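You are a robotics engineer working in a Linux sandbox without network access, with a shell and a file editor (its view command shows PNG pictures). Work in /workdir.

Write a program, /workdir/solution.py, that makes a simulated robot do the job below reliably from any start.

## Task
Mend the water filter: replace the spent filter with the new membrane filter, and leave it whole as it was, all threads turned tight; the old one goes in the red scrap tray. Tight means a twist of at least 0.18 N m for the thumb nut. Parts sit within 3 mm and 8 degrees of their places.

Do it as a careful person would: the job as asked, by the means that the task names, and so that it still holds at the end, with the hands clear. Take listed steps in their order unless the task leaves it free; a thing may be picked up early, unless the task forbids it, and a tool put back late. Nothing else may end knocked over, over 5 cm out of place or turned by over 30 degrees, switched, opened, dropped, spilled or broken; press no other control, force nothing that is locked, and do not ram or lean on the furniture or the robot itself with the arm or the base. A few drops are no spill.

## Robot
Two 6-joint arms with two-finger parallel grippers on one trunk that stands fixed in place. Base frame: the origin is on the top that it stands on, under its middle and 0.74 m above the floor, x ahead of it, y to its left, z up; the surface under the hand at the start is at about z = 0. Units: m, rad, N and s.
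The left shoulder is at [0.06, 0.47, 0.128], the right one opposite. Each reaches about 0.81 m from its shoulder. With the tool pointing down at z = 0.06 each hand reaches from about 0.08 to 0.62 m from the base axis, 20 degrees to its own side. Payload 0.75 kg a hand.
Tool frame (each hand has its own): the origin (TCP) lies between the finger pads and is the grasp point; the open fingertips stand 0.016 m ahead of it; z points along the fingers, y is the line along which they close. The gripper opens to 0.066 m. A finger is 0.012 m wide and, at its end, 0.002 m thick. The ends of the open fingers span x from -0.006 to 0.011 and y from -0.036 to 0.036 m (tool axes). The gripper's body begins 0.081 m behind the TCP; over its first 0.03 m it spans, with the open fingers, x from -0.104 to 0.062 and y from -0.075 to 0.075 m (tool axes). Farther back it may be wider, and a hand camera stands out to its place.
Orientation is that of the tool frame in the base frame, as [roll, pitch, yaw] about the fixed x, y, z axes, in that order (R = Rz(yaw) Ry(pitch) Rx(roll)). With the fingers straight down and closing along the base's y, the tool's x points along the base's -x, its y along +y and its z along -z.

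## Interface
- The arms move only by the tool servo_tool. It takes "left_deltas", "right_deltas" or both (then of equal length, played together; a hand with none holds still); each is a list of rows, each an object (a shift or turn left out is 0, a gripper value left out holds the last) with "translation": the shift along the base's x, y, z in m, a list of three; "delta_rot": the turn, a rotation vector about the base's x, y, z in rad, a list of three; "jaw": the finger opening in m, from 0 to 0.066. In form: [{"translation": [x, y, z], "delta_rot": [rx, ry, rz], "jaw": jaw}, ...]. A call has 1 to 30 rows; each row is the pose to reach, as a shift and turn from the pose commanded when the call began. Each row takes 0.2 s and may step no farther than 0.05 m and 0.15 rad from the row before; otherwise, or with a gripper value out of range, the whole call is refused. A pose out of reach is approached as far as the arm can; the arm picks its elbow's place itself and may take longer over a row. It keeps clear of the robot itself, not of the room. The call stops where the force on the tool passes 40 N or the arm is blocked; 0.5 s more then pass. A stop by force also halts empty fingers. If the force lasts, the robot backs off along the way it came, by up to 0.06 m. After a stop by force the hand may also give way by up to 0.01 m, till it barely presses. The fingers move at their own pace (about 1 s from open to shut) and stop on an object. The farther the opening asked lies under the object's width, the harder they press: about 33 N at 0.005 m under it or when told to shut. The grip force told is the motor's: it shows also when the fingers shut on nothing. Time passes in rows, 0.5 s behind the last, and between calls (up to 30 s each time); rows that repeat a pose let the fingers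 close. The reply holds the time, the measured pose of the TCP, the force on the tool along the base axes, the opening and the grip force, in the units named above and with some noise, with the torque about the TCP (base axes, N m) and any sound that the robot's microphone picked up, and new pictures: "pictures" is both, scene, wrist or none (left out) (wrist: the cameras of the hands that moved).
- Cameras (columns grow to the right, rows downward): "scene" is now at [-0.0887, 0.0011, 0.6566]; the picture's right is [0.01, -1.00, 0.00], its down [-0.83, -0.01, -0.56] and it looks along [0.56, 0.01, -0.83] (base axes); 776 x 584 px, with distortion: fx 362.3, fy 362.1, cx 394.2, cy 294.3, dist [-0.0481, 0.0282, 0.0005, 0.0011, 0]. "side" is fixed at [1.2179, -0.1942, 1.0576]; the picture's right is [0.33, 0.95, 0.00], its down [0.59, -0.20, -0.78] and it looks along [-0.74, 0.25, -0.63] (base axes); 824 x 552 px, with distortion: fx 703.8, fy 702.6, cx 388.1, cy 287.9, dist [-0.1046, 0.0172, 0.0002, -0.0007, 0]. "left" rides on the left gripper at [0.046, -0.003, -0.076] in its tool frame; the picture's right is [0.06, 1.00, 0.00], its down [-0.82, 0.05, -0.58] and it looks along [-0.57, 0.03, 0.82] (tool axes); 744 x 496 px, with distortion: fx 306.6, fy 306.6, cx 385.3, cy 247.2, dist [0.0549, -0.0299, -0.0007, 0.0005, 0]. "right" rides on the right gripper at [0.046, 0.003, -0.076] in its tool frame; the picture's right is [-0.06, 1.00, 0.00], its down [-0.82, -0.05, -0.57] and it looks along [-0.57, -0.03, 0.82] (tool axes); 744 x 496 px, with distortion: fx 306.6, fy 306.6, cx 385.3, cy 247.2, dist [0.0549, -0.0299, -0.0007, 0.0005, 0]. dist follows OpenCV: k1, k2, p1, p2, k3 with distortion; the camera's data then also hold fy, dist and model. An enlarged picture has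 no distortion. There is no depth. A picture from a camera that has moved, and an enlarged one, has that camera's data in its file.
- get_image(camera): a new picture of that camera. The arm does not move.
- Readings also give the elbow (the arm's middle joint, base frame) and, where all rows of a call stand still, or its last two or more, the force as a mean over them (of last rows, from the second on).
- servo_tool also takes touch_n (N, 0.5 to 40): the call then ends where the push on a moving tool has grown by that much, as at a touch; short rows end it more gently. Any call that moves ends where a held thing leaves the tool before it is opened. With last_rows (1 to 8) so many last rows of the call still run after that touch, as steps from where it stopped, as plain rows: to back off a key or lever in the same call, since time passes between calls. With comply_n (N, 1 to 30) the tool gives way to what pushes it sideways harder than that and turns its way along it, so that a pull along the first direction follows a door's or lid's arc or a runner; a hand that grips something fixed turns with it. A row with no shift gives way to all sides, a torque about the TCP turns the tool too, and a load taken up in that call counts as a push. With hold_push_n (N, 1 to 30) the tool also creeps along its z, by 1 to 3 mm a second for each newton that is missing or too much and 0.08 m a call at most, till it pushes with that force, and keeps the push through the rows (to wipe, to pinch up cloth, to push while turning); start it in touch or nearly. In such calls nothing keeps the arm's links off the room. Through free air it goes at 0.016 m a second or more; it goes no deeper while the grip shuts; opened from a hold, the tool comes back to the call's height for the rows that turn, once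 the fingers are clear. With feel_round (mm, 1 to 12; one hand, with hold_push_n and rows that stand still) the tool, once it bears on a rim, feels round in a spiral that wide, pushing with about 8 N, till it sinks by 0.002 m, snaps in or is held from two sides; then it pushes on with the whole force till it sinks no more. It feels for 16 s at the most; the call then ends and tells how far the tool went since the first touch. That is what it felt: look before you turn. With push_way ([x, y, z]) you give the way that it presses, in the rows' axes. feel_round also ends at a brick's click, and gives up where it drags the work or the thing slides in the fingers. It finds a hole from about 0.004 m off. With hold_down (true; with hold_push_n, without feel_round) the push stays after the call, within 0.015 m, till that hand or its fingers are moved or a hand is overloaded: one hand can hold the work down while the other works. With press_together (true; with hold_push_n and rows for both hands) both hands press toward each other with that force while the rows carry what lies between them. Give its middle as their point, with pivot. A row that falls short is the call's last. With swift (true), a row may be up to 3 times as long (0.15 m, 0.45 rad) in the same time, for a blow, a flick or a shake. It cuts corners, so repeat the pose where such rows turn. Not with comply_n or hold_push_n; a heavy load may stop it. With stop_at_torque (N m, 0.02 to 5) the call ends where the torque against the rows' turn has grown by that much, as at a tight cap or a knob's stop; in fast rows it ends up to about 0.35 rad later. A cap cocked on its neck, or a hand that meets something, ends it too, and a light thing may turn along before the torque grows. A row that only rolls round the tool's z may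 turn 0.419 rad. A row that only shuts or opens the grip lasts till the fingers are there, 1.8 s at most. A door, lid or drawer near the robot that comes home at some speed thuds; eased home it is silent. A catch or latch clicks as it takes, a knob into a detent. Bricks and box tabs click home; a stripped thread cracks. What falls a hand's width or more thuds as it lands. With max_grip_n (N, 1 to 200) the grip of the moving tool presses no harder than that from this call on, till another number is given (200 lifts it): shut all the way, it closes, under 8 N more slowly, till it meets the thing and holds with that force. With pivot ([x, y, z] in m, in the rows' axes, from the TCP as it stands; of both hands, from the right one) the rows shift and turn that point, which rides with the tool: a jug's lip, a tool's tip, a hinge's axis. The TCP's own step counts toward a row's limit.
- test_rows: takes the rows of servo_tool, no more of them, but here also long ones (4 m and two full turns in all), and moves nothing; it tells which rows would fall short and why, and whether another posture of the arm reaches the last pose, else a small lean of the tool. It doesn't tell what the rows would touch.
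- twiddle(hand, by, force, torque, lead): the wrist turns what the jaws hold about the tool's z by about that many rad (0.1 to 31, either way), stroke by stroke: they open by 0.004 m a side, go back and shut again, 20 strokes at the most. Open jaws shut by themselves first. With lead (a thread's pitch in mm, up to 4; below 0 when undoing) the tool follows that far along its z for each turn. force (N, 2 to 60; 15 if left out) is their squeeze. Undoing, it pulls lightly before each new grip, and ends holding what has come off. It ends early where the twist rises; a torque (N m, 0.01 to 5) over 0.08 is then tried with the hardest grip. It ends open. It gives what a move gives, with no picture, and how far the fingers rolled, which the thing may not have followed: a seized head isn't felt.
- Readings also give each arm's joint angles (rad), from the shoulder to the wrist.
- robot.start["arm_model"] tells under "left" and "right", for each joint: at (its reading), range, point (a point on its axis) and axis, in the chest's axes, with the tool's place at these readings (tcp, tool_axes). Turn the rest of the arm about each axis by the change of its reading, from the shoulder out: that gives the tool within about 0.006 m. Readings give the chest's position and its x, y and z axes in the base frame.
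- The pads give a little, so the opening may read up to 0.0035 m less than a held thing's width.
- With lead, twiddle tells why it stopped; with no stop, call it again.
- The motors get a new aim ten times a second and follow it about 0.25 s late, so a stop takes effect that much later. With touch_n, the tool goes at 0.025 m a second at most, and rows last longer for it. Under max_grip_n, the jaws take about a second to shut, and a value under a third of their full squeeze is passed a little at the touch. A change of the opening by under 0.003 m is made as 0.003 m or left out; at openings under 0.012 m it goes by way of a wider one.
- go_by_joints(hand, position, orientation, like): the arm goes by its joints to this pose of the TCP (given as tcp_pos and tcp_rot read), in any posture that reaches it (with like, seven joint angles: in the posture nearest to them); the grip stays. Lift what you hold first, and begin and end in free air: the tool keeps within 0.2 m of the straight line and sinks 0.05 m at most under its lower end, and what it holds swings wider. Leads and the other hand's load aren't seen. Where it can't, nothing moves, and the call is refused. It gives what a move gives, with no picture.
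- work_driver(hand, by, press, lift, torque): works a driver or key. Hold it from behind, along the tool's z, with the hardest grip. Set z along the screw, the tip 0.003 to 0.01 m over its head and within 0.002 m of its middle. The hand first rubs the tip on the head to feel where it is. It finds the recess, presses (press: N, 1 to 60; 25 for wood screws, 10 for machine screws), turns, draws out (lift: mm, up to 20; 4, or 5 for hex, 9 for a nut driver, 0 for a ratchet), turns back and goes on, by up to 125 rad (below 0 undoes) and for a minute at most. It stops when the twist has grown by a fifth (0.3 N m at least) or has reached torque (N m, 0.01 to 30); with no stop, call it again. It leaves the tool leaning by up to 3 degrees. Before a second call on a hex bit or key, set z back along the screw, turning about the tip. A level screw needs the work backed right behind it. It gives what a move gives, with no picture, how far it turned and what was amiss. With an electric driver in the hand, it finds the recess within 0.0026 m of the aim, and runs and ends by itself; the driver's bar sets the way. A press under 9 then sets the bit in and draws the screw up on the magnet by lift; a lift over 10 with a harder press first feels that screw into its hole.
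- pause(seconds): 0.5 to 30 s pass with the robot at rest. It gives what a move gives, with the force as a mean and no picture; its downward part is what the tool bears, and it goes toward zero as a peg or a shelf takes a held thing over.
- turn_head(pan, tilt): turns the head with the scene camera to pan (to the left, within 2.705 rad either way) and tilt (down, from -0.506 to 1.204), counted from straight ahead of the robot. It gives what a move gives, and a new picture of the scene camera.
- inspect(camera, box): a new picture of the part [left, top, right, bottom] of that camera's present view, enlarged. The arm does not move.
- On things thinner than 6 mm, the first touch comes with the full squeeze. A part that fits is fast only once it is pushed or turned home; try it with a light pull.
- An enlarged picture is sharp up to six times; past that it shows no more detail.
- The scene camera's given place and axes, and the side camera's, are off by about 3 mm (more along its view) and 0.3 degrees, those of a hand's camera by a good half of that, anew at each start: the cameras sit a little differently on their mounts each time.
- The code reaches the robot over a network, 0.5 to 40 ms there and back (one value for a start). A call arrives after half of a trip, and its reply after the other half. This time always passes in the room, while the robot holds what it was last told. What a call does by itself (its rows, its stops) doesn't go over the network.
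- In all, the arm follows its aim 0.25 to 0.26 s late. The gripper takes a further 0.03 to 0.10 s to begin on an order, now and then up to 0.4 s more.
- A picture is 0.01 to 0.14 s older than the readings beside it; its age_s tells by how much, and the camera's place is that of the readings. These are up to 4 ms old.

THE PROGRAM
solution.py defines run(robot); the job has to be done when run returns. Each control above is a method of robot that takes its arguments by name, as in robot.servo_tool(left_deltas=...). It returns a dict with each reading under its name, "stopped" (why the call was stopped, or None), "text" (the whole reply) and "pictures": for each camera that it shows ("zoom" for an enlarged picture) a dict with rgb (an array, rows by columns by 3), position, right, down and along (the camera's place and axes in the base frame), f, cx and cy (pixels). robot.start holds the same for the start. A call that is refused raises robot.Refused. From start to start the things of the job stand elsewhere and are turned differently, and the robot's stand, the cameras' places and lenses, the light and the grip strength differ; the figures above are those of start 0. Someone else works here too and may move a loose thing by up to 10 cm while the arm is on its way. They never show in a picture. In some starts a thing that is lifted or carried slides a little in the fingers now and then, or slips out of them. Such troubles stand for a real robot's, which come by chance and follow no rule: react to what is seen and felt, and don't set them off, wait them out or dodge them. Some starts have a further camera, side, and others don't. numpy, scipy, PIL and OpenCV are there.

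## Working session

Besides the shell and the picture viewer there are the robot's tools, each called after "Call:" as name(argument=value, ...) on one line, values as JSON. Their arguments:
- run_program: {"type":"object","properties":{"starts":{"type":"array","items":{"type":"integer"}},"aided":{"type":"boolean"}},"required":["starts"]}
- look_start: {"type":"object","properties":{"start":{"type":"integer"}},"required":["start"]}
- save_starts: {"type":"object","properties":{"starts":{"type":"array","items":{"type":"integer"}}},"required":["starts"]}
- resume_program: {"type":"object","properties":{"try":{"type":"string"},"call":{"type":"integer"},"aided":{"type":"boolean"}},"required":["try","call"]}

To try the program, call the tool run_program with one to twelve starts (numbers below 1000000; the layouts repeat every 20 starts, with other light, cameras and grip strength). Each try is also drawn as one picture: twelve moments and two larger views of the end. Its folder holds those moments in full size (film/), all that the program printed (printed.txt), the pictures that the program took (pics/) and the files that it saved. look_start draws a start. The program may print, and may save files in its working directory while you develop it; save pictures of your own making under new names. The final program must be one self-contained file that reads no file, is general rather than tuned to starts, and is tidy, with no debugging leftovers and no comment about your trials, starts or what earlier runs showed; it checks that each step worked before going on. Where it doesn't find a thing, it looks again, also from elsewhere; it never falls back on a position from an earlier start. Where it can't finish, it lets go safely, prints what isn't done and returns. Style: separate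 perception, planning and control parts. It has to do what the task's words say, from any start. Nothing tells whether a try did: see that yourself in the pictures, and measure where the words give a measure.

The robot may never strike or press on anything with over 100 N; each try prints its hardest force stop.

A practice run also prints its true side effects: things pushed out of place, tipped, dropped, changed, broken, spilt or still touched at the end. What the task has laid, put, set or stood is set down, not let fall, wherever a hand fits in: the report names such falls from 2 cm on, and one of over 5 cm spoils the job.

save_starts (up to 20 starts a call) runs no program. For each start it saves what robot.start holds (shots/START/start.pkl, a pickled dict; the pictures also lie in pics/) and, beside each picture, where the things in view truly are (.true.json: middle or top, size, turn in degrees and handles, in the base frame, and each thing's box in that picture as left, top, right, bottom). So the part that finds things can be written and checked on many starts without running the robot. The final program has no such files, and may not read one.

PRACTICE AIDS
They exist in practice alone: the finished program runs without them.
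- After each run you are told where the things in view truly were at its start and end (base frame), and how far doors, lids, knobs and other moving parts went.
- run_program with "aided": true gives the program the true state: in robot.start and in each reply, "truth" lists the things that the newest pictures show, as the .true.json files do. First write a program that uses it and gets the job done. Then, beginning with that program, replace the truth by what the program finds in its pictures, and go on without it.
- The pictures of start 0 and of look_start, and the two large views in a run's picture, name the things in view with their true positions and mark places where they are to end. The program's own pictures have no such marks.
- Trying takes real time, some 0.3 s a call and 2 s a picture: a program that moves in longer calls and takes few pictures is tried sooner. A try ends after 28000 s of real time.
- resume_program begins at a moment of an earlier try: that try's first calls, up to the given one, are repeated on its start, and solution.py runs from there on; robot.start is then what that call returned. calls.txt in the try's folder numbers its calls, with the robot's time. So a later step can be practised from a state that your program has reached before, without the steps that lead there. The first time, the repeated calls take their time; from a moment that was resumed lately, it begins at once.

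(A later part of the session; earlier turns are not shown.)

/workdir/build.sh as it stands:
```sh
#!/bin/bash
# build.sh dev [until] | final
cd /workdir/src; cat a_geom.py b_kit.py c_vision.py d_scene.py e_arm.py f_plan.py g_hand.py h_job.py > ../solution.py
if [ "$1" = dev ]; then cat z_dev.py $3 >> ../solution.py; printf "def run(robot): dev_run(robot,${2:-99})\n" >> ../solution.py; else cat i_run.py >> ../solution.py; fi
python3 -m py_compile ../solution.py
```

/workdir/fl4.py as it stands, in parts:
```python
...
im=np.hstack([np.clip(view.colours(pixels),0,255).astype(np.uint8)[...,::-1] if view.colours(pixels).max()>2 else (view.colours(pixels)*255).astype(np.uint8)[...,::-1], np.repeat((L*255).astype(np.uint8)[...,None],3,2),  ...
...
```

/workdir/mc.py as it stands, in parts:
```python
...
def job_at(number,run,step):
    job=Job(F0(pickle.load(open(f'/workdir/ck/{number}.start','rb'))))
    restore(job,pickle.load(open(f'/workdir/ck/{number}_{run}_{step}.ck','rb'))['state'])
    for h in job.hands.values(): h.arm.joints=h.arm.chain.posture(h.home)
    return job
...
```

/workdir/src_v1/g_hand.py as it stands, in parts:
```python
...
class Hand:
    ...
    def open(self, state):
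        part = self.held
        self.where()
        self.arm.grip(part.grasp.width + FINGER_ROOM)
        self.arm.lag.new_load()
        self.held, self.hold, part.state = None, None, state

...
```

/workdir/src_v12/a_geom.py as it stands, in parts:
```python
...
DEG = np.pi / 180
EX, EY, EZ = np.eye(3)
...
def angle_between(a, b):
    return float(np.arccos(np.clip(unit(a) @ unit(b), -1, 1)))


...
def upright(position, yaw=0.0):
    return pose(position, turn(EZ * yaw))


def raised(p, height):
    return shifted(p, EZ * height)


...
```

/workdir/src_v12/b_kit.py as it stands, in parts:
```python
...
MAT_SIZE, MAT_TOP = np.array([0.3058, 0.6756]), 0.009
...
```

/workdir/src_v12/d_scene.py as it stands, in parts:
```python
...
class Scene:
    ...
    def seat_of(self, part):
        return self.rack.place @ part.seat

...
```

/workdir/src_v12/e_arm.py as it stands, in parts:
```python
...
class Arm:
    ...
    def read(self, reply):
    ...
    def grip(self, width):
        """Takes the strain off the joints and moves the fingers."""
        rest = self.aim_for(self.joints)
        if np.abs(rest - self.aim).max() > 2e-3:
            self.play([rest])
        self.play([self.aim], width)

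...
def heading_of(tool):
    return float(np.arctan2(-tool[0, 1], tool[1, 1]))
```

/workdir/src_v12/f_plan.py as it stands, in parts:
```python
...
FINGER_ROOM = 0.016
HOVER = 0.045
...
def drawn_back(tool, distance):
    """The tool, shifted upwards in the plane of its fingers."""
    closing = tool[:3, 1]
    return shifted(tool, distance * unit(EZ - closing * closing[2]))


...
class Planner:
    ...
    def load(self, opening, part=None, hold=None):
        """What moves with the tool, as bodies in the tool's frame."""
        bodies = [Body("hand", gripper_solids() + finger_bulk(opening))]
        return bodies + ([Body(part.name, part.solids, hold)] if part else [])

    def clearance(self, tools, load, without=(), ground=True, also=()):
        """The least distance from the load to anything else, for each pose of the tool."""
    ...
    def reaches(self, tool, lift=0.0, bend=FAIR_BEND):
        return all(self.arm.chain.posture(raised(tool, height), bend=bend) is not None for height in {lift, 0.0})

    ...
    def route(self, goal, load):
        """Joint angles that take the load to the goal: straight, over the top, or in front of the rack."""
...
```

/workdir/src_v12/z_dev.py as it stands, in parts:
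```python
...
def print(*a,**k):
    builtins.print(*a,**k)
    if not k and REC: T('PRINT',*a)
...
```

```bash
cd /workdir; cat src/e_arm.py
```

```text
# ======================================================================================
# Control: the soft arms. Their readings are corrected by what the hand cameras show
# ======================================================================================

JOINTS = [0, 1, 3, 4, 5, 6]
BASE, SHOULDER, ELBOW, FOREARM, WRIST, ROLL = range(6)
STIFFNESS = np.array([45.0, 125.0, 225.0, 10.0, 37.0, 10.0])
# The elbow's bend: the least on any move, on the planned way, and at a planned grip
LEAST_BEND, FAIR_BEND, EASY_BEND = 0.25, 0.45, 0.65
LEAST_WRIST, ROLL_RANGE = 0.35, 2.9
WIDE_OPEN, ROW_TIME, MOST_ROWS = 0.066, 0.2, 30


class Trouble(Exception):
    """A step that did not work."""


class Chain:
    """The joints of one arm, with what is wrong in them: joint zeros, link lengths and a local rest."""

    SPREAD = np.r_[[3 * DEG] * 6, [5 * MM] * 3, [1.5 * MM] * 9, [0.7 * MM] * 3, [0.15 * DEG] * 3]
    LOCAL = slice(18, 24)

    def __init__(self, model, chest, sign):
        self.sign = sign
        self.zero = np.array(model["at"])[JOINTS]
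        self.limits = np.array(model["range"])[JOINTS]
        self.points = apply(chest, np.array(model["point"])[JOINTS])
        self.axes = unit(np.array(model["axis"])[JOINTS]) @ chest[:3, :3].T
        self.tool = chest @ pose(model["tcp"], Rotation.from_matrix(np.array(model["tool_axes"]).T).as_matrix())
        self.errors = np.zeros(len(self.SPREAD))
        self.cover = np.diag(self.SPREAD ** 2)

    def forward(self, joints, true=True):
        """The tool's pose, and how it changes with each error (the first six: with each joint)."""
        errors = self.errors if true else np.zeros_like(self.errors)
        rotation, shift = np.eye(3), errors[6:9].copy()
        points, axes, links = [], [], [rotation]
        for number, angle in enumerate(joints + errors[:6] - self.zero):
            points.append(rotation @ self.points[number] + shift)
            axes.append(rotation @ self.axes[number])
            rotation = rotation @ turn(self.axes[number] * angle)
            shift = points[-1] - rotation @ self.points[number]
            if number in (1, 2, 5):
                shift = shift + rotation @ errors[6 + 3 * len(links):9 + 3 * len(links)]
                links.append(rotation)
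        tool = pose(shift, rotation) @ self.tool
        axes = np.array(axes)
        slopes = np.hstack([np.vstack([np.cross(axes, tool[:3, 3] - points).T, axes.T]),
                            np.vstack([np.hstack(links), np.zeros((3, 12))]), np.eye(6)])
        return nudged(tool, errors[self.LOCAL]), slopes

    def solve(self, goal, joints):
        """The joint angles near the given ones that put the tool at the goal, or None."""
        for _ in range(25):
            tool, slopes = self.forward(joints)
            miss, slopes = difference(goal, tool), slopes[:, :6]
            if norm(miss) < 2e-6:
                return joints
            step = np.linalg.solve(slopes.T @ slopes + 1e-6 * np.eye(6), slopes.T @ miss)
            joints = joints + step * min(1.0, 0.35 / np.abs(step).max())
        return None

    def posture(self, goal, near=None, bend=LEAST_BEND):
        """Comfortable joint angles for a goal, or None."""
        if near is None:
            azimuth = np.arctan2(*(goal[:3, 3] - self.points[BASE])[1::-1])
            near = np.array([-self.sign * azimuth, 0.3, 1.1, 0, 1.5, self.sign * wrapped(heading_of(goal) - azimuth)])
        joints = self.solve(goal, near)
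        if joints is None or joints[ELBOW] < bend or joints[WRIST] < LEAST_WRIST:
            return None
        return joints if self.in_range(joints, 0.05) else None

    def in_range(self, joints, margin=0.0):
        return bool(np.all((joints >= self.limits[:, 0] + margin) & (joints <= self.limits[:, 1] - margin)))

    def line(self, start, joints, goal, count):
        """Poses and joint angles along a straight line, eased in and out; None if out of reach."""
        last = self.posture(goal, joints if norm(difference(goal, start)[3:]) < 0.5 else None)
        last = self.posture(goal) if last is None else last
        if last is None:
            return None
        spin = self.sign * (last[ROLL] - joints[ROLL] - last[BASE] + joints[BASE])
        spin += wrapped(yaw_of(goal[:3, :3] @ start[:3, :3].T) - spin)
        tip = turn_vector(turn(-EZ * spin) @ goal[:3, :3] @ start[:3, :3].T)
        path = []
        for share in np.sin(np.linspace(0, np.pi / 2, count + 1)[1:]) ** 2:
            tool = pose(start[:3, 3] + share * (goal - start)[:3, 3],
                        turn(EZ * spin * share) @ turn(tip * share) @ start[:3, :3])
            found = self.solve(tool, path[-1][1] if path else joints)
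            if found is None or not self.in_range(found):
                return None
            path.append((tool, found))
        return path

    def travel(self, joints_moved):
        """The local rest is forgotten as the arm leaves the place where it was seen."""
        keep = np.ones(len(self.errors))
        keep[self.LOCAL] = np.exp(-0.03 - 1.5 * norm(joints_moved[:5]) - 0.4 * abs(joints_moved[5]))
        self.errors = self.errors * keep
        self.cover = self.cover * np.outer(keep, keep) + np.diag((1 - keep ** 2) * self.SPREAD ** 2)

    def doubt(self, joints):
        """How far the tool may be from where it is believed, as a covariance."""
        slopes = self.forward(joints)[1]
        return slopes @ self.cover @ slopes.T

    def distrust(self):
        """What has been learnt may be wrong."""
        self.cover = self.cover + np.diag((0.25 * self.SPREAD) ** 2)

    def learn(self, joints, seen, cover):
        """Takes in that, all told, the tool is at this pose, with this covariance."""
        doubt = self.doubt(joints)
        gain = self.cover @ self.forward(joints)[1].T @ np.linalg.inv(doubt)
        for _ in range(4):
            self.errors = self.errors + gain @ difference(seen, self.forward(joints)[0])
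        self.cover = self.cover + gain @ (cover - doubt) @ gain.T
        self.cover = (self.cover + self.cover.T) / 2


class Lag:
    """How far the joints stay behind their aims: by a sag under load, and by friction against their way."""

    SAG = np.array([0, 0.049, 0.018, 0, 0, 0])
    FRICTION = np.array([2.5, 18.5, 5.5, 1.5, 3.3, 3.0]) * 1e-3
    SCATTER = np.array([1.5, 2.0, 3.0, 2.2, 2.3, 2.4]) * 1e-3
    DRIFT = np.array([0.1, 1.0, 0.5, 0.5, 0.5, 0.2]) * 1e-3

    def __init__(self):
        self.bias, self.friction = np.zeros(6), self.FRICTION.copy()
        self.cover = np.array([np.diag([4 * drift, 0.25 * friction]) ** 2
                               for drift, friction in zip(self.DRIFT, self.FRICTION)])

    @staticmethod
    def loaded(slopes):
        """The shoulder's friction grows with its lever."""
        return np.r_[1, 0.11 + abs(slopes[2, SHOULDER]) / 0.47, 1, 1, 1, 1]

    def expected(self, slopes, way):
        return self.SAG * slopes[2, :6] + self.bias + self.friction * self.loaded(slopes) * way

    def new_load(self):
        self.cover[:, 0, 0] += (5 * self.DRIFT) ** 2

    def learn(self, slopes, way, surprise):
        """Takes in by how much the joints that moved stayed further behind than expected."""
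        for joint in np.flatnonzero((way != 0) & (np.abs(surprise) < 0.03)):
            cover = self.cover[joint] + np.diag([self.DRIFT[joint], 0.03 * self.FRICTION[joint]]) ** 2
            row = np.array([1, (way * self.loaded(slopes))[joint]])
            gain = cover @ row / (row @ cover @ row + self.SCATTER[joint] ** 2)
            self.bias[joint] += gain[0] * surprise[joint]
            self.friction[joint] = max(self.friction[joint] + gain[1] * surprise[joint], 0)
            self.cover[joint] = cover - np.outer(gain, row @ cover)


class Arm:
    """Moves one hand. Poses are true ones; the joints' lag and wanted forces are fed forward."""

    def __init__(self, robot, side, arms):
        self.robot, self.side, self.arms = robot, side, arms
        arms.append(self)
        self.sign = 1 if side == "left" else -1
        chest = pose(robot.start["chest position"], np.array(robot.start["chest axes"]).T)
        self.chain = Chain(robot.start["arm_model"][side], chest, self.sign)
        self.lag = Lag()
        self.heard = ""
        self.joints = np.array(robot.start[f"{side}_joint angles"])[JOINTS]
        self.read(robot.start)
        self.aim, self.anchored = self.joints.copy(), False

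    @property
    def pose(self):
        return self.chain.forward(self.joints)[0]

    def told(self, joints):
        return self.chain.forward(joints, true=False)[0]

    def read(self, reply):
        value = lambda name: np.array(reply[f"{self.side}_{name}"], float)
        told = pose(value("tcp_pos"), Rotation.from_euler("xyz", value("tcp_rot")).as_matrix())
        joints = self.blend(told, value("joint angles")[JOINTS])
        self.chain.travel(joints - self.joints)
        self.joints = joints
        self.torque = value("torque")
        self.width = float(value("grip_width"))
        self.heard += str(reply.get("heard") or "")

    def call(self, tool, aim, **arguments):
        """Runs a tool that leaves the motors at this aim. A stop on the way changes the aims of all arms."""
        try:
            reply = tool(**arguments)
        except self.robot.Refused as refusal:
            raise Trouble(f"a move of the {self.side} arm was refused: {refusal}") from refusal
        self.read(reply)
        self.aim = aim
        if reply.get("stopped"):
            for arm in self.arms:
                arm.aim, arm.anchored = arm.aim_for(arm.joints), False
            raise Trouble(f"the {self.side} arm was {reply['stopped']}")

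    def blend(self, told, joints):
        """The joint angles that suit both the told pose and the coarser told angles."""
        tool, slopes = self.chain.forward(joints, true=False)
        weights = np.r_[1, 1, 1, 0.15, 0.15, 0.15]
        slopes = slopes[:, :6] * weights[:, None]
        miss = difference(told, tool) * weights
        return joints + np.linalg.solve(slopes.T @ slopes + 0.05 ** 2 * np.eye(6), slopes.T @ miss)

    def aim_for(self, joints, way=0.0):
        return joints + self.lag.expected(self.chain.forward(joints)[1], way)

    def anchor(self):
        """Gives the motors a known aim, from which all later rows count. The hand must be in free air."""
        aim = self.aim_for(self.joints)
        told = self.told(aim)
        self.call(self.robot.go_by_joints, aim, hand=self.side, position=told[:3, 3].tolist(),
                  orientation=Rotation.from_matrix(told[:3, :3]).as_euler("xyz").tolist(),
                  like=np.insert(aim, 2, 0).tolist())
        self.anchored = True

    def play(self, aims, jaw=None):
        """Sends joint aims to the motors as rows of tool poses, in steps that the rows allow."""
        steps = []
        for last, aim in zip([self.aim] + aims, aims):
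            step = difference(self.told(aim), self.told(last))
            if np.abs(aim - last)[:ROLL].max() < 1e-9:
                count = abs(aim - last)[ROLL] / 0.41
            else:
                count = max(norm(step[:3]) / 0.045, norm(step[3:]) / 0.135, abs(aim - last)[ROLL] / 0.2)
            count = max(int(np.ceil(count)), 1)
            steps += [last + (aim - last) * (k + 1) / count for k in range(count)]
        for batch in np.array_split(steps, -(-len(steps) // MOST_ROWS)):
            base = self.told(self.aim)
            rows = [difference(self.told(aim), base) for aim in batch]
            rows = [{"translation": row[:3].tolist(), "delta_rot": row[3:].tolist()} for row in rows]
            if jaw is not None:
                rows[0]["jaw"] = float(np.clip(jaw, 0, WIDE_OPEN))
            self.call(self.robot.servo_tool, batch[-1], **{f"{self.side}_deltas": rows})

    def follow(self, path, jaw=None, free=True, insist=0.0):
        """Runs through joint angles; each aim leads by the friction of the joints that move.
        A joint that has not yielded to its present lead keeps up to 'insist' more of it."""
        aims, reached, way = [], self.joints, np.zeros(6)
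        for joints in path:
            moving = np.abs(joints - reached) > 6e-4
            way = np.where(moving, np.sign(joints - reached), way)
            reached = np.where(moving, joints, reached)
            more = np.clip(way * (self.aim - self.aim_for(self.joints, way)), 0, insist) if insist else 0
            aims.append(self.aim_for(reached, way) + way * more)
        before = self.joints
        self.play(aims + aims[-1:], jaw)
        if free and self.anchored:
            slopes = self.chain.forward(self.joints)[1]
            surprise = self.aim - self.joints - self.lag.expected(slopes, way)
            self.lag.learn(slopes, way * (np.abs(self.joints - before) > 2e-3), surprise)

    def path_to(self, goal, speed, start=None):
        """Poses and joint angles, one for each row, along a straight line from (pose, joints) to the goal."""
        tool, joints = start or (self.pose, self.joints)
        last = self.chain.posture(goal)
        swing = max(norm(difference(goal, tool)[3:]), 0 if last is None else abs(last - joints)[ROLL])
        count = int(np.ceil(max(norm((goal - tool)[:3, 3]) / (speed * ROW_TIME), swing / 0.1, 1)))
        return self.chain.line(tool, joints, goal, count + (count > 1))

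    def move(self, goal, speed=0.05, free=True):
        path = self.path_to(goal, speed)
        if path is None:
            raise Trouble(f"the {self.side} hand cannot reach {goal[:3, 3].round(3)}")
        self.follow([joints for _, joints in path], free=free)

    def miss(self, goal, point, tolerance):
        """How far a point of the tool and its axes are from the goal, in tolerances, and the slopes of that."""
        tool, slopes = self.chain.forward(self.joints)
        slopes = slopes[:, :6].copy()
        slopes[:3] += np.cross(slopes[3:].T, tool[:3, :3] @ point).T
        return difference(goal @ pose(point), tool @ pose(point)) / tolerance, slopes / tolerance[:, None]

    def settle(self, goal, point, tolerance):
        """Small corrections, by as few joints as will do, till a point of the tool is where the goal has it."""
        for attempt in range(8):
            miss, slopes = self.miss(goal, point, tolerance)
            if max(norm(miss[:2]), abs(miss[2]), norm(miss[3:5]), abs(miss[5])) < 1:
                return
            choices = []
            for used in itertools.product((0, 1), repeat=6):
                columns = slopes * used
                step = np.linalg.solve(columns.T @ columns + np.eye(6) / 0.05 ** 2, columns.T @ miss)
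                scatter = np.sum((columns * Lag.SCATTER) ** 2)
                choices.append((norm(miss - columns @ step) ** 2 + 0.5 * scatter + 1e3 * (not any(used)), step))
            self.follow([self.joints + min(choices, key=lambda choice: choice[0])[1]], insist=0.008 * (attempt > 0))

    def pushing(self, force):
        """The aim at which the tool pushes with this force. The shoulder drives and the other joints brace;
        the soft forearm does not for a light force, since in free air it would swing the tool aside."""
        strain = self.chain.forward(self.joints)[1][:3, :6].T @ force / STIFFNESS
        strain[FOREARM] *= norm(force) > 3.5
        return self.aim_for(self.joints, np.eye(6)[SHOULDER] * np.sign(strain)) + strain

    def push(self, force):
        """Builds up a force. Where nothing resists, the tool moves on by about 2 mm for each newton."""
        start, aim = self.pushing(force * 1e-3), self.pushing(force)
        self.play([(start + aim) / 2, aim, aim])

    def before_push(self, place, depth):
        """From where a push of this depth, which swings the arm about its shoulder, brings a load to a place."""
        tool, slopes = self.chain.forward(self.joints)
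        arc = slopes[:, SHOULDER].copy()
        arc[:3] += np.cross(arc[3:], (place - tool)[:3, 3])
        return nudged(place, arc * depth / arc[2])

    def grip(self, width):
        """Takes the strain off the joints and moves the fingers."""
        rest = self.aim_for(self.joints)
        if np.abs(rest - self.aim).max() > 2e-3:
            self.play([rest])
        self.play([self.aim], width)

    @property
    def winding(self):
        """The angle of the last joint; it grows as the tool turns clockwise, seen from above."""
        return -self.sign * self.joints[ROLL]

    def wind(self, winding, force=np.zeros(3), dwell=0):
        """Turns the last joint alone while the tool pushes with a force, and stays there for some rows."""
        start = self.pushing(force)
        self.play([start] + [np.r_[start[:ROLL], -self.sign * winding]] * (1 + dwell))

    def twist(self):
        """The clockwise torque on what the fingers hold, by the motor's torque and by the joint's lag."""
        lag = self.sign * (self.joints - self.aim)[ROLL] * STIFFNESS[ROLL]
        return (lag + self.torque[2]) / 2 - self.lag.friction[ROLL] * STIFFNESS[ROLL]


def pointing_down(heading):
    """A tool rotation with the fingers straight down. At heading 0 the hand's camera looks ahead."""
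    return turn(EZ * heading) @ np.diag([-1.0, 1.0, -1.0])


def heading_of(tool):
    return float(np.arctan2(-tool[0, 1], tool[1, 1]))
```

```bash
cd /workdir; cat mock.py; echo ------; cat mc7.py; echo -----; ls -la mc*.py; cat runs/031_start153/calls.txt | tail -50 | cut -c1-150
```

```text
"""A kinematic stand-in robot: catches crashes and planning failures before a real run. No hand pictures."""
import pickle, sys, os, json, numpy as np, shutil
from scipy.spatial.transform import Rotation as Rot
G={'__name__':'sol'}; exec(compile(open('/workdir/solution.py').read(),'solution.py','exec'),G); globals().update({k:v for k,v in G.items() if not k.startswith('__')})
class Mock:
    class Refused(Exception): pass
    def __init__(s,start):
        s.start=pickle.load(open(f'/workdir/shots/{start}/start.pkl','rb'))
        s.K={h:Chain(s.start['arm_model'][h],pose(s.start['chest position']),g) for h,g in SIDES.items()}
        s.q={h:s.K[h].zero.copy() for h in s.K}; s.aim={h:s.q[h].copy() for h in s.K}; s.w={h:.066 for h in s.K}; s.t=0; s.M={}; s.nutz={h:NUT_Z for h in s.K}; s.on={h:True for h in s.K}; s.pics=0
        for h in s.K: s.M[h]=inverse(s.fk(h,s.q[h]))@View(s.start['pictures'][h],1).told
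    def fk(s,h,q): return s.K[h].forward(q)[0]
    def reply(s,**k):
        r=dict(stopped=None,text='',clock=s.t,pictures={})
        for h in s.K:
            T=s.fk(h,s.q[h]); q=np.zeros(7); q[JOINTS]=s.q[h]
            r.update({h+'_tcp_pos':list(T[:3,3]),h+'_tcp_rot':list(Rot.from_matrix(T[:3,:3]).as_euler('xyz')),h+'_force':[0,0,0],h+'_torque':[0,0,0],h+'_grip_width':s.w[h],h+'_gripper_force':0.,h+'_joint angles':list(q)})
        r['heard']=getattr(s,'snd',None); s.snd=None
        r.update(k); return r
    def step(s,h,aim):
        s.aim[h]=aim; free=aim-Lag.SAG*s.K[h].forward(aim)[1][2,:6]; old=s.q[h]
        q=np.clip(old,free-Lag.FRICTION,free+Lag.FRICTION)
        J=G['JOB']; H=J.hands[h]; S=J.scene; stop=None
        if H.held:
            P=s.fk(h,q)@H.hold; part=H.held; near=norm((P-S.seat_of(part))[:2,3])<0.02
            lo,hi=(part.seat[2,3] if near else MAT_TOP+TRAY_FLOOR*(norm((P-S.tray.place)[:2,3])<.05)),9
            if part in S.nuts.values() and near:
                if not s.on[h] and P[2,3]<THREAD_Z and S.fresh.state=='fitted': s.on[h]=True; s.nutz[h]=THREAD_Z
                if s.on[h]:
                    d=s.K[h].sign*(q[5]-old[5])*THREAD_LEAD/2/np.pi
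                    if s.nutz[h]+d<NUT_Z-1e-9 and d<0: q[5]=old[5]+(q[5]-old[5])*(NUT_Z-s.nutz[h])/d; stop='torque'; d=NUT_Z-s.nutz[h]
                    s.nutz[h]+=d; lo=hi=s.nutz[h]
                    if lo>THREAD_Z+.0002: s.on[h]=False; hi=9; s.nutz[h]=0
            z=np.clip(P[2,3],lo,hi)
            if part.grasp.pipe and near and P[2,3]<lo-.01 and not H.snapped: s.snd='snap'
            if z!=P[2,3]:
                q=q.copy()
                if abs((s.fk(h,old)@H.hold)[2,3]-z)<3e-4: q[:5]=old[:5]; P=s.fk(h,q)@H.hold
                q[1]+=(z-P[2,3])/s.K[h].forward(q)[1][2,1]
        s.q[h]=q; s.minel=min(getattr(s,'minel',9),q[2]); return stop
    def servo_tool(s,**kw):
        stop=None
        for h in s.K:
            rows=kw.get(h+'_deltas')
            if not rows: continue
            assert len(rows)<=30
            T0=s.fk(h,s.aim[h]); P=T0
            for row in rows:
                T=nudged(T0,np.r_[row.get('translation',[0,0,0]),row.get('delta_rot',[0,0,0])])
                v=turn_vector(P[:3,:3].T@T[:3,:3]); assert norm((T-P)[:3,3])<=.05 and norm(v)<=(.419 if norm(v[:2])<.003 else .15),v
                st=s.step(h,s.K[h].solve(T,s.aim[h])); P=T; s.t+=.2
                if 'jaw' in row:
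                    s.t+=.8; s.w[h]=row['jaw']
                    if row['jaw']<.005:
                        J=G['JOB']; c=[p for p in J.scene.parts if p.grasp and p.state!='lost' and norm(apply(p.place,EZ*p.grasp.height)-apply(s.fk(h,s.q[h]),PAD))<.014]
                        s.w[h]=(J.hands[h].held or c[0]).grasp.width-.002
                if st and 'stop_at_torque' in kw: stop=st; s.aim[h]=s.q[h]; break
        s.t+=.5
        return s.reply(stopped=stop)
    def pic(s,camera):
        p=dict(s.start['pictures'][camera]); s.pics+=1
        if camera in s.K:
            T=s.fk(camera,s.q[camera])@s.M[camera]; p.update(position=T[:3,3],right=T[:3,0],down=T[:3,1],along=T[:3,2])
        return p
    def get_image(s,camera): return dict(stopped=None,text='',pictures={camera:s.pic(camera)})
    def inspect(s,camera,box): return dict(stopped=None,text='',pictures={'zoom':s.pic(camera)})
    def go_by_joints(s,hand,position,orientation,like=None):
        s.step(hand,s.K[hand].solve(pose(position,Rot.from_euler('xyz',orientation).as_matrix()),s.q[hand])); return s.reply()
    def turn_head(s,**kw): return dict(s.reply(),pictures={'scene':s.pic('scene')})
    def pause(s,**kw): return s.reply()
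def locate(h,view,parts=()):
    h.view,h.fingers=view,Body('fingers',finger_solids(h.arm.width)); h.ride(h.arm.pose); return True
Hand.locate=locate; Hand.sees=lambda h,p:True
class NoPng:
    def __getattr__(s,k): return (lambda *a:(0,None)) if k=='imencode' else getattr(cv2,k)
G['cv2']=NoPng()
for n in sys.argv[1:]:
    d='/tmp/mock_start%d'%(900000+int(n) if int(n)<1000 else int(n)); shutil.rmtree(d,ignore_errors=True); os.makedirs(d); os.chdir(d)
    m=Mock(int(n)%20); G['run'](m); G['install']=lambda:None; print(n,'pictures',m.pics,'min elbow %.2f'%m.minel,'leans',[l.split()[-1] for l in open('trace.txt') if ' go ' in l and int(l.split()[-1])>3],flush=True)
os.system('rm -f /workdir/ck/9000*')
------
"""dropped things"""
exec(open('/workdir/mc.py').read().split("if __name__")[0])
import collections,time
rng=np.random.default_rng(0)
for step in map(int,sys.argv[1].split(',')):
    tally=collections.Counter(); bad=[]; t0=time.time()
    for number in (53,54,64,68):
        job=job_at(number,'012',step); S=job.scene; n=0
        part,side,heading,place=cases(job)[step] if step!=6 else (S.spent,'left',-np.pi/3,S.tray.place@pose(EZ*TRAY_FLOOR))
        a,b=(part.centre,place[:3,3]); part.state=LOOSE
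        while n<int(sys.argv[2]):
            c=a+rng.random()*(b-a)+rng.normal(size=3)*.05+(-.05*(step in(6,7)),0,0)
            rest=part.rests[1][0] if rng.random()<(.8 if step in(6,7,13,14) else .2) else np.eye(4)
            p=upright((0,0,0),rng.uniform(-np.pi,np.pi))@rest; part.place=shifted(p,(c-apply(p,part.middle))*(1,1,0))
            m=S.mat_margin(apply(part.place,part.points))
            if m.max()>0 and S.mat_margin(part.centre)<0.003: continue
            part.place=raised(part.place,MAT_TOP*(m.max()>0)); pts=apply(part.place,part.points)
            if min(b_.distance(pts+EZ*.002).min() for b_ in S.bodies([part,S.board])+[S.ring()]+keep_outs(S))<0.001: continue
            n+=1; r=plan(job,part,side,heading,place); tally[r]+=1
            if r not in('direct','aside'): bad.append((number,r,((part.centre-S.rack.place[:3,3])[:2]*1e3).round().tolist(),'stands' if part.stands else part.place[:2,2].round(1).tolist()))
    print(step,part.name,dict(tally),'%.0fs'%(time.time()-t0)); [print('   ',b) for b in bad[:12]]; sys.stdout.flush()
-----
-rw-r--r-- 1 agent agent 3241 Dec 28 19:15 mc.py
-rw-r--r-- 1 agent agent 2429 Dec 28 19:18 mc2.py
-rw-r--r-- 1 agent agent 2757 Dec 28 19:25 mc3.py
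-rw-r--r-- 1 agent agent  851 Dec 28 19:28 mc4.py
-rw-r--r-- 1 agent agent 1274 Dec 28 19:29 mc5.py
-rw-r--r-- 1 agent agent  806 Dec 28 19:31 mc6.py
-rw-r--r-- 1 agent agent 1568 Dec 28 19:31 mc7.py
295 468.8 s servo_tool
296 469.9 s servo_tool
297 471.0 s servo_tool
298 471.1 s get_image
299 472.0 s servo_tool
300 472.9 s servo_tool
301 474.5 s servo_tool
302 474.5 s get_image
303 478.3 s servo_tool
304 478.3 s get_image
305 482.1 s servo_tool
306 482.2 s get_image
307 483.8 s servo_tool
308 483.8 s get_image
309 485.6 s servo_tool
310 486.3 s servo_tool
311 487.4 s servo_tool
312 488.4 s servo_tool
313 489.1 s servo_tool
314 490.0 s servo_tool
315 491.6 s servo_tool
316 491.6 s get_image
317 495.4 s servo_tool
318 495.4 s get_image
319 499.8 s servo_tool
320 499.8 s get_image
321 502.4 s get_image
322 506.6 s servo_tool
323 512.2 s servo_tool
324 512.2 s get_image
325 513.1 s get_image
326 513.2 s inspect
327 549.0 s servo_tool
328 554.6 s servo_tool
329 554.6 s get_image
330 558.1 s servo_tool
331 558.1 s get_image
332 559.3 s servo_tool
333 560.8 s servo_tool
334 563.6 s servo_tool
335 565.1 s servo_tool
336 573.5 s servo_tool
337 578.4 s servo_tool
338 583.4 s servo_tool
339 583.4 s get_image
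340 583.5 s inspect
341 591.7 s get_image
342 597.1 s get_image
343 601.6 s get_image
344 606.5 s get_image
```

```bash
cd /workdir; cat mc.py; echo; cat mc4.py; python3 - <<'EOF'
import json,glob,collections
c=collections.defaultdict(list)
for n in range(20):
    for k in (n,500+n):
        try: t={x['name']:x for x in json.load(open(f'shots/{k}/pics/000_scene.true.json'))['things']}; break
        except Exception: pass
    c[tuple(t['filter rack']['centre'][:2])].append((n,t['new membrane filter']['centre'][:2]))
for k,v in c.items(): print(k,v)
EOF
ls ck | cut -d_ -f1,2 | sort | uniq -c | awk '{printf "%s(%s) ",$2,$1}'
```

```text
"""Monte Carlo of the planner on moved things."""
import sys,pickle,glob,numpy as np
G={'__name__':'sol'}; exec(compile(open('/workdir/solution.py').read(),'solution.py','exec'),G); globals().update({k:v for k,v in G.items() if not k.startswith('__')})
class F0:
    Refused=Exception
    def __init__(s,start): s.start=start
def job_at(number,run,step):
    job=Job(F0(pickle.load(open(f'/workdir/ck/{number}.start','rb'))))
    restore(job,pickle.load(open(f'/workdir/ck/{number}_{run}_{step}.ck','rb'))['state'])
    for h in job.hands.values(): h.arm.joints=h.arm.chain.posture(h.home)
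    return job
def cases(job):
    S=job.scene
    return {7:(S.fresh,'right',0.0,S.seat_of(S.fresh)),8:(S.bar,'right',np.pi/2,S.seat_of(S.bar)),
      9:(S.nuts['right'],'right',0.,job.on_stud('right',THREAD_Z)),11:(S.nuts['left'],'left',0.,job.on_stud('left',THREAD_Z)),
      13:(S.links['left'],'left',-np.pi/2,S.seat_of(S.links['left'])),14:(S.links['right'],'right',np.pi/2,S.seat_of(S.links['right']))}
def reach(h,part,grip):
    goal=drawn_back(part.place@grip,HOVER)
    h.planner.route(goal,h.load(part.grasp.width+FINGER_ROOM))
def plan(job,part,side,heading,place):
    h=job.hands[side]; S=job.scene
    g=h.planner.grip(part,[part.place,place],heading) if part.stands else None
    try:
        if g is not None: reach(h,part,g); return 'direct'
        for h2 in job.hands_near(part.centre):
            g=h2.planner.grip(part,[part.place],h2.planner.outward_heading(part.centre),awkward=True)
            if g is not None:
                reach(h2,part,g); old=part.place; part.state=HELD
                try:
                    part.place=h2.planner.parking(part,g,[S.spent.stand_in(S.tray.place)]+job.bar_room*(part is not S.bar)); part.state=LOOSE
                    return 'aside' if h.planner.grip(part,[part.place,place],heading) is not None else 'aside-useless'
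                finally: part.place=old; part.state=LOOSE
        return 'no grip'
    except Trouble as t: return str(t)[:40]
if __name__=='__main__':
    rng=np.random.default_rng(0); import collections
    for step in map(int,sys.argv[1].split(',')):
        tally=collections.Counter(); bad=[]
        for number in (53,54,64,68):
            job=job_at(number,'012',step); S=job.scene; part,side,heading,place=cases(job)[step]; p0=part.place; n=0
            while n<int(sys.argv[2]):
                a=rng.uniform(0,2*np.pi); d=rng.uniform(.04,.1)
                part.place=upright(p0[:3,3]+d*np.array([np.cos(a),np.sin(a),0]),yaw_of(p0)+rng.uniform(-30,30)*DEG*(rng.random()<.6))
                pts=apply(part.place,part.points); m=S.mat_margin(pts); part.place[2,3]=MAT_TOP*(m.max()>0); pts=apply(part.place,part.points)
                if m.max()>0 and S.mat_margin(part.centre)<0.003: continue
                if min(b.distance(pts+EZ*.002).min() for b in S.bodies([part,S.board])+[S.ring()]+keep_outs(S))<0.004: continue
                n+=1; r=plan(job,part,side,heading,place); tally[r]+=1
                if r not in('direct','aside'): bad.append((number,r,((part.centre-S.rack.place[:3,3])[:2]*1e3).round().tolist(),round(yaw_of(part.place)/DEG)))
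        print(step,part.name,dict(tally)); [print('   ',b) for b in bad[:14]]; sys.stdout.flush()

exec(open('/workdir/mc.py').read().split("if __name__")[0])
job=job_at(53,'012',11); S=job.scene; part,side,heading,place=cases(job)[11]; h=job.hands['left']; P=h.planner
print(S.board.place[:2,3],S.rack.place[:2,3])
for xy in ((112,357),(126,429)):
    part.place=upright(S.rack.place[:3,3]+np.r_[xy,0]*MM,0); load=P.load(part.grasp.width+FINGER_ROOM); print(xy)
    for way in (0,90,180,270):
      for lean in (-45,-35,-25,25,35,45):
        t=part.place@pose(EZ*part.grasp.height,pointing_down(way*DEG)@turn(-EY*lean*DEG))@pose(-PAD); corners=np.vstack([s.corners for s in load[0].solids])
        print('  ',way,lean,P.reaches(t,HOVER),'%.0f %.0f %.0f'%(ground_of(S).distance(apply(t,corners)).min()*1e3,P.clearance([t,drawn_back(t,HOVER)],[P.gripper]).min()*1e3,P.clearance([drawn_back(t,.008)],load,[part],False)[0]*1e3),end=';')
      print()
(0.32, -0.005) [(0, [0.31, -0.265]), (2, [0.31, -0.265]), (3, [0.31, -0.265]), (5, [0.31, -0.265]), (6, [0.31, -0.265]), (7, [0.31, -0.265]), (8, [0.358, -0.29]), (9, [0.31, -0.265]), (10, [0.31, -0.265]), (12, [0.31, -0.265]), (14, [0.31, -0.265]), (15, [0.31, -0.265]), (16, [0.348, -0.227]), (17, [0.354, -0.233]), (18, [0.31, -0.265]), (19, [0.359, -0.285])]
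(0.27, -0.005) [(1, [0.26, -0.265]), (11, [0.301, -0.22]), (13, [0.26, -0.265])]
(0.32, -0.055) [(4, [0.31, -0.315])]
0.start(1) 0_008(6) 1.start(1) 11.start(1) 11_008(9) 123.start(1) 123_022(5) 127.start(1) 127_022(5) 134.start(1) 134_026(2) 134_030(17) 16.start(1) 16_008(5) 1_008(9) 2.start(1) 20.start(1) 20_009(8) 21.start(1) 2100.start(1) 2100_019(7) 2101.start(1) 2101_019(13) 2102.start(1) 2102_019(7) 2103.start(1) 2103_019(9) 2104.start(1) 2104_019(13) 2105.start(1) 2105_019(7) 2112.start(1) 2112_019(7) 2113.start(1) 2113_019(3) 2113_020(17) 2114.start(1) 2114_019(7) 2114_020(17) 2115.start(1) 2115_019(9) 2116.start(1) 2116_019(11) 2117.start(1) 2117_019(14) 21_009(16) 22.start(1) 22_009(7) 23.start(1) 23_009(16) 24.start(1) 24_009(16) 25.start(1) 25_009(14) 26.start(1) 26_009(8) 27.start(1) 27_009(8) 28.start(1) 28_009(16) 2_008(2) 31.start(1) 31_009(16) 36.start(1) 36_009(16) 37.start(1) 37_009(8) 4.start(1) 40.start(1) 40_011(16) 40_020(17) 41.start(1) 41_011(16) 42.start(1) 42_011(16) 43.start(1) 43_011(16) 44.start(1) 44_011(6) 45.start(1) 45_011(16) 46.start(1) 46_011(16) 47.start(1) 47_011(16) 48.start(1) 48_011(16) 49.start(1) 49_011(16) 4_008(10) 5.start(1) 50.start(1) 500.start(1) 500_026(2) 500_030(17) 505.start(1) 505_030(17) 50_011(16) 51.start(1) 512.start(1) 512_030(17) 51_014(16) 52.start(1) 52_012(16) 53.start(1) 53_012(16) 54.start(1) 544.start(1) 544_026(2) 54_012(16) 55.start(1) 55_012(16) 56.start(1) 56_012(8) 56_020(17) 57.start(1) 57_011(16) 58.start(1) 58_012(16) 59.start(1) 59_012(16) 5_008(10) 60.start(1) 604.start(1) 604_030(17) 60_012(16) 61.start(1) 617.start(1) 617_026(2) 617_030(17) 61_014(16) 62.start(1) 624.start(1) 624_030(17) 62_014(16) 63.start(1) 63_014(16) 64.start(1) 640.start(1) 640_030(17) 644.start(1) 644_030(17) 64_012(16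) 65.start(1) 65_014(14) 65_020(17) 65_022(5) 66.start(1) 664.start(1) 664_030(17) 665.start(1) 665_030(17) 66_014(16) 66_020(17) 67.start(1) 679.start(1) 679_030(17) 67_012(16) 68.start(1) 68_012(16) 69.start(1) 69_014(6) 70.start(1) 70_014(16) 73.start(1) 73_014(16) 74.start(1) 74_014(16) 76.start(1) 76_014(16) 77.start(1) 77_012(13) 78.start(1) 78_018(17) 79.start(1) 79_018(17) 79_022(5) 8.start(1) 80.start(1) 80_018(17) 80_022(5) 81.start(1) 81_018(17) 82.start(1) 82_018(17) 83.start(1) 83_018(17) 84.start(1) 84_018(9) 84_020(17) 85.start(1) 85_018(17) 86.start(1) 86_018(17) 87.start(1) 87_018(17) 88.start(1) 88_018(17) 89.start(1) 89_018(17) 8_008(9) 90.start(1) 90_020(17) 91.start(1) 91_020(17) 92.start(1) 92_020(17) 92_022(5) 93.start(1) 93_020(17) 94.start(1) 94_020(17) 97.start(1) 97_014(16) 
```

```bash
cd /workdir; ./build.sh dev 99; cat > mc8.py <<'EOF'
exec(open('/workdir/mc.py').read().split("def cases")[0])
import time
P=builtins.print
job=job_at(93,'020',9); S=job.scene; h=job.hands['right']; pl=h.planner
P(S.rack.place[:3,3],S.bar.place[:3,3],S.bar.state)
off=S.rack.place[:3,3]-(0.27,-0.006,0)
for dx in (-0.004,-0.002,0,0.002,0.004):
    S.bar.place=upright(np.array((0.161+dx,-0.026,MAT_TOP))+off,7*DEG)
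    t0=time.time(); g=pl.grip(S.bar,[S.bar.place,S.seat_of(S.bar)],np.pi/2)
    if g is None: P(dx,'no grip',time.time()-t0); continue
    goal=drawn_back(S.bar.place@g,HOVER); load=h.load(S.bar.grasp.width+FINGER_ROOM)
    P(dx,'lean',angle_between(-goal[:3,2],EZ)/DEG,goal[:3,2].round(2),'heading',heading_of(goal)/DEG,'clear up',(pl.clearance([raised(goal,z) for z in np.arange(0,0.2,0.02)],load)*1e3).round(),[pl.reaches(raised(goal,z)) for z in np.arange(0,0.2,0.04)])
    t0=time.time()
    try: pl.route(goal,load); P('  ok',time.time()-t0)
    except Trouble as t: P('  ',t,time.time()-t0)
EOF
OMP_NUM_THREADS=1 python3 mc8.py; ./build.sh final
```

```text
[ 0.26610432 -0.00356949  0.        ] [ 0.14669264 -0.0298158   0.009     ] loose
-0.004 lean 0.0 [ 0.  0. -1.] heading 97.0 clear up [11. 20. 20. 20. 20. 20. 20. 20. 20. 20.] [True, True, True, True, True]
  ok 0.3958470821380615
-0.002 lean 0.0 [ 0.  0. -1.] heading 97.0 clear up [ 9. 22. 22. 22. 22. 22. 22. 22. 22. 22.] [True, True, True, True, True]
  ok 0.3298513889312744
0 no grip 0.7071743011474609
0.002 no grip 0.5839605331420898
0.004 no grip 0.5867578983306885
```

```bash
cd /workdir; ls runs/031_start153/pics | tail -24 | tr '\n' ' '; python3 - <<'EOF'
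from PIL import Image
import glob
fs=sorted(glob.glob('/workdir/runs/031_start153/pics/*.png'))[-13:]
pick=[f for f in fs if 'zoom' in f or 'right' in f or 'left' in f][-6:]
print(pick)
W=Image.new('RGB',(3*520,2*392))
for k,f in enumerate(pick): im=Image.open(f).convert('RGB'); im.thumbnail((520,392)); W.paste(im,(520*(k%3),392*(k//3)))
W.save('/workdir/v/m153.png')
EOF
```

```text
362_right.json 362_right.png 365_scene.json 365_scene.png 366_scene.json 366_scene.png 367_zoom.json 367_zoom.png 371_left.json 371_left.png 373_left.json 373_left.png 382_scene.json 382_scene.png 383_zoom.json 383_zoom.png 384_scene.json 384_scene.png 385_scene.json 385_scene.png 386_scene.json 386_scene.png 387_scene.json 387_scene.png ['/workdir/runs/031_start153/pics/361_right.png', '/workdir/runs/031_start153/pics/362_right.png', '/workdir/runs/031_start153/pics/367_zoom.png', '/workdir/runs/031_start153/pics/371_left.png', '/workdir/runs/031_start153/pics/373_left.png', '/workdir/runs/031_start153/pics/383_zoom.png']
```

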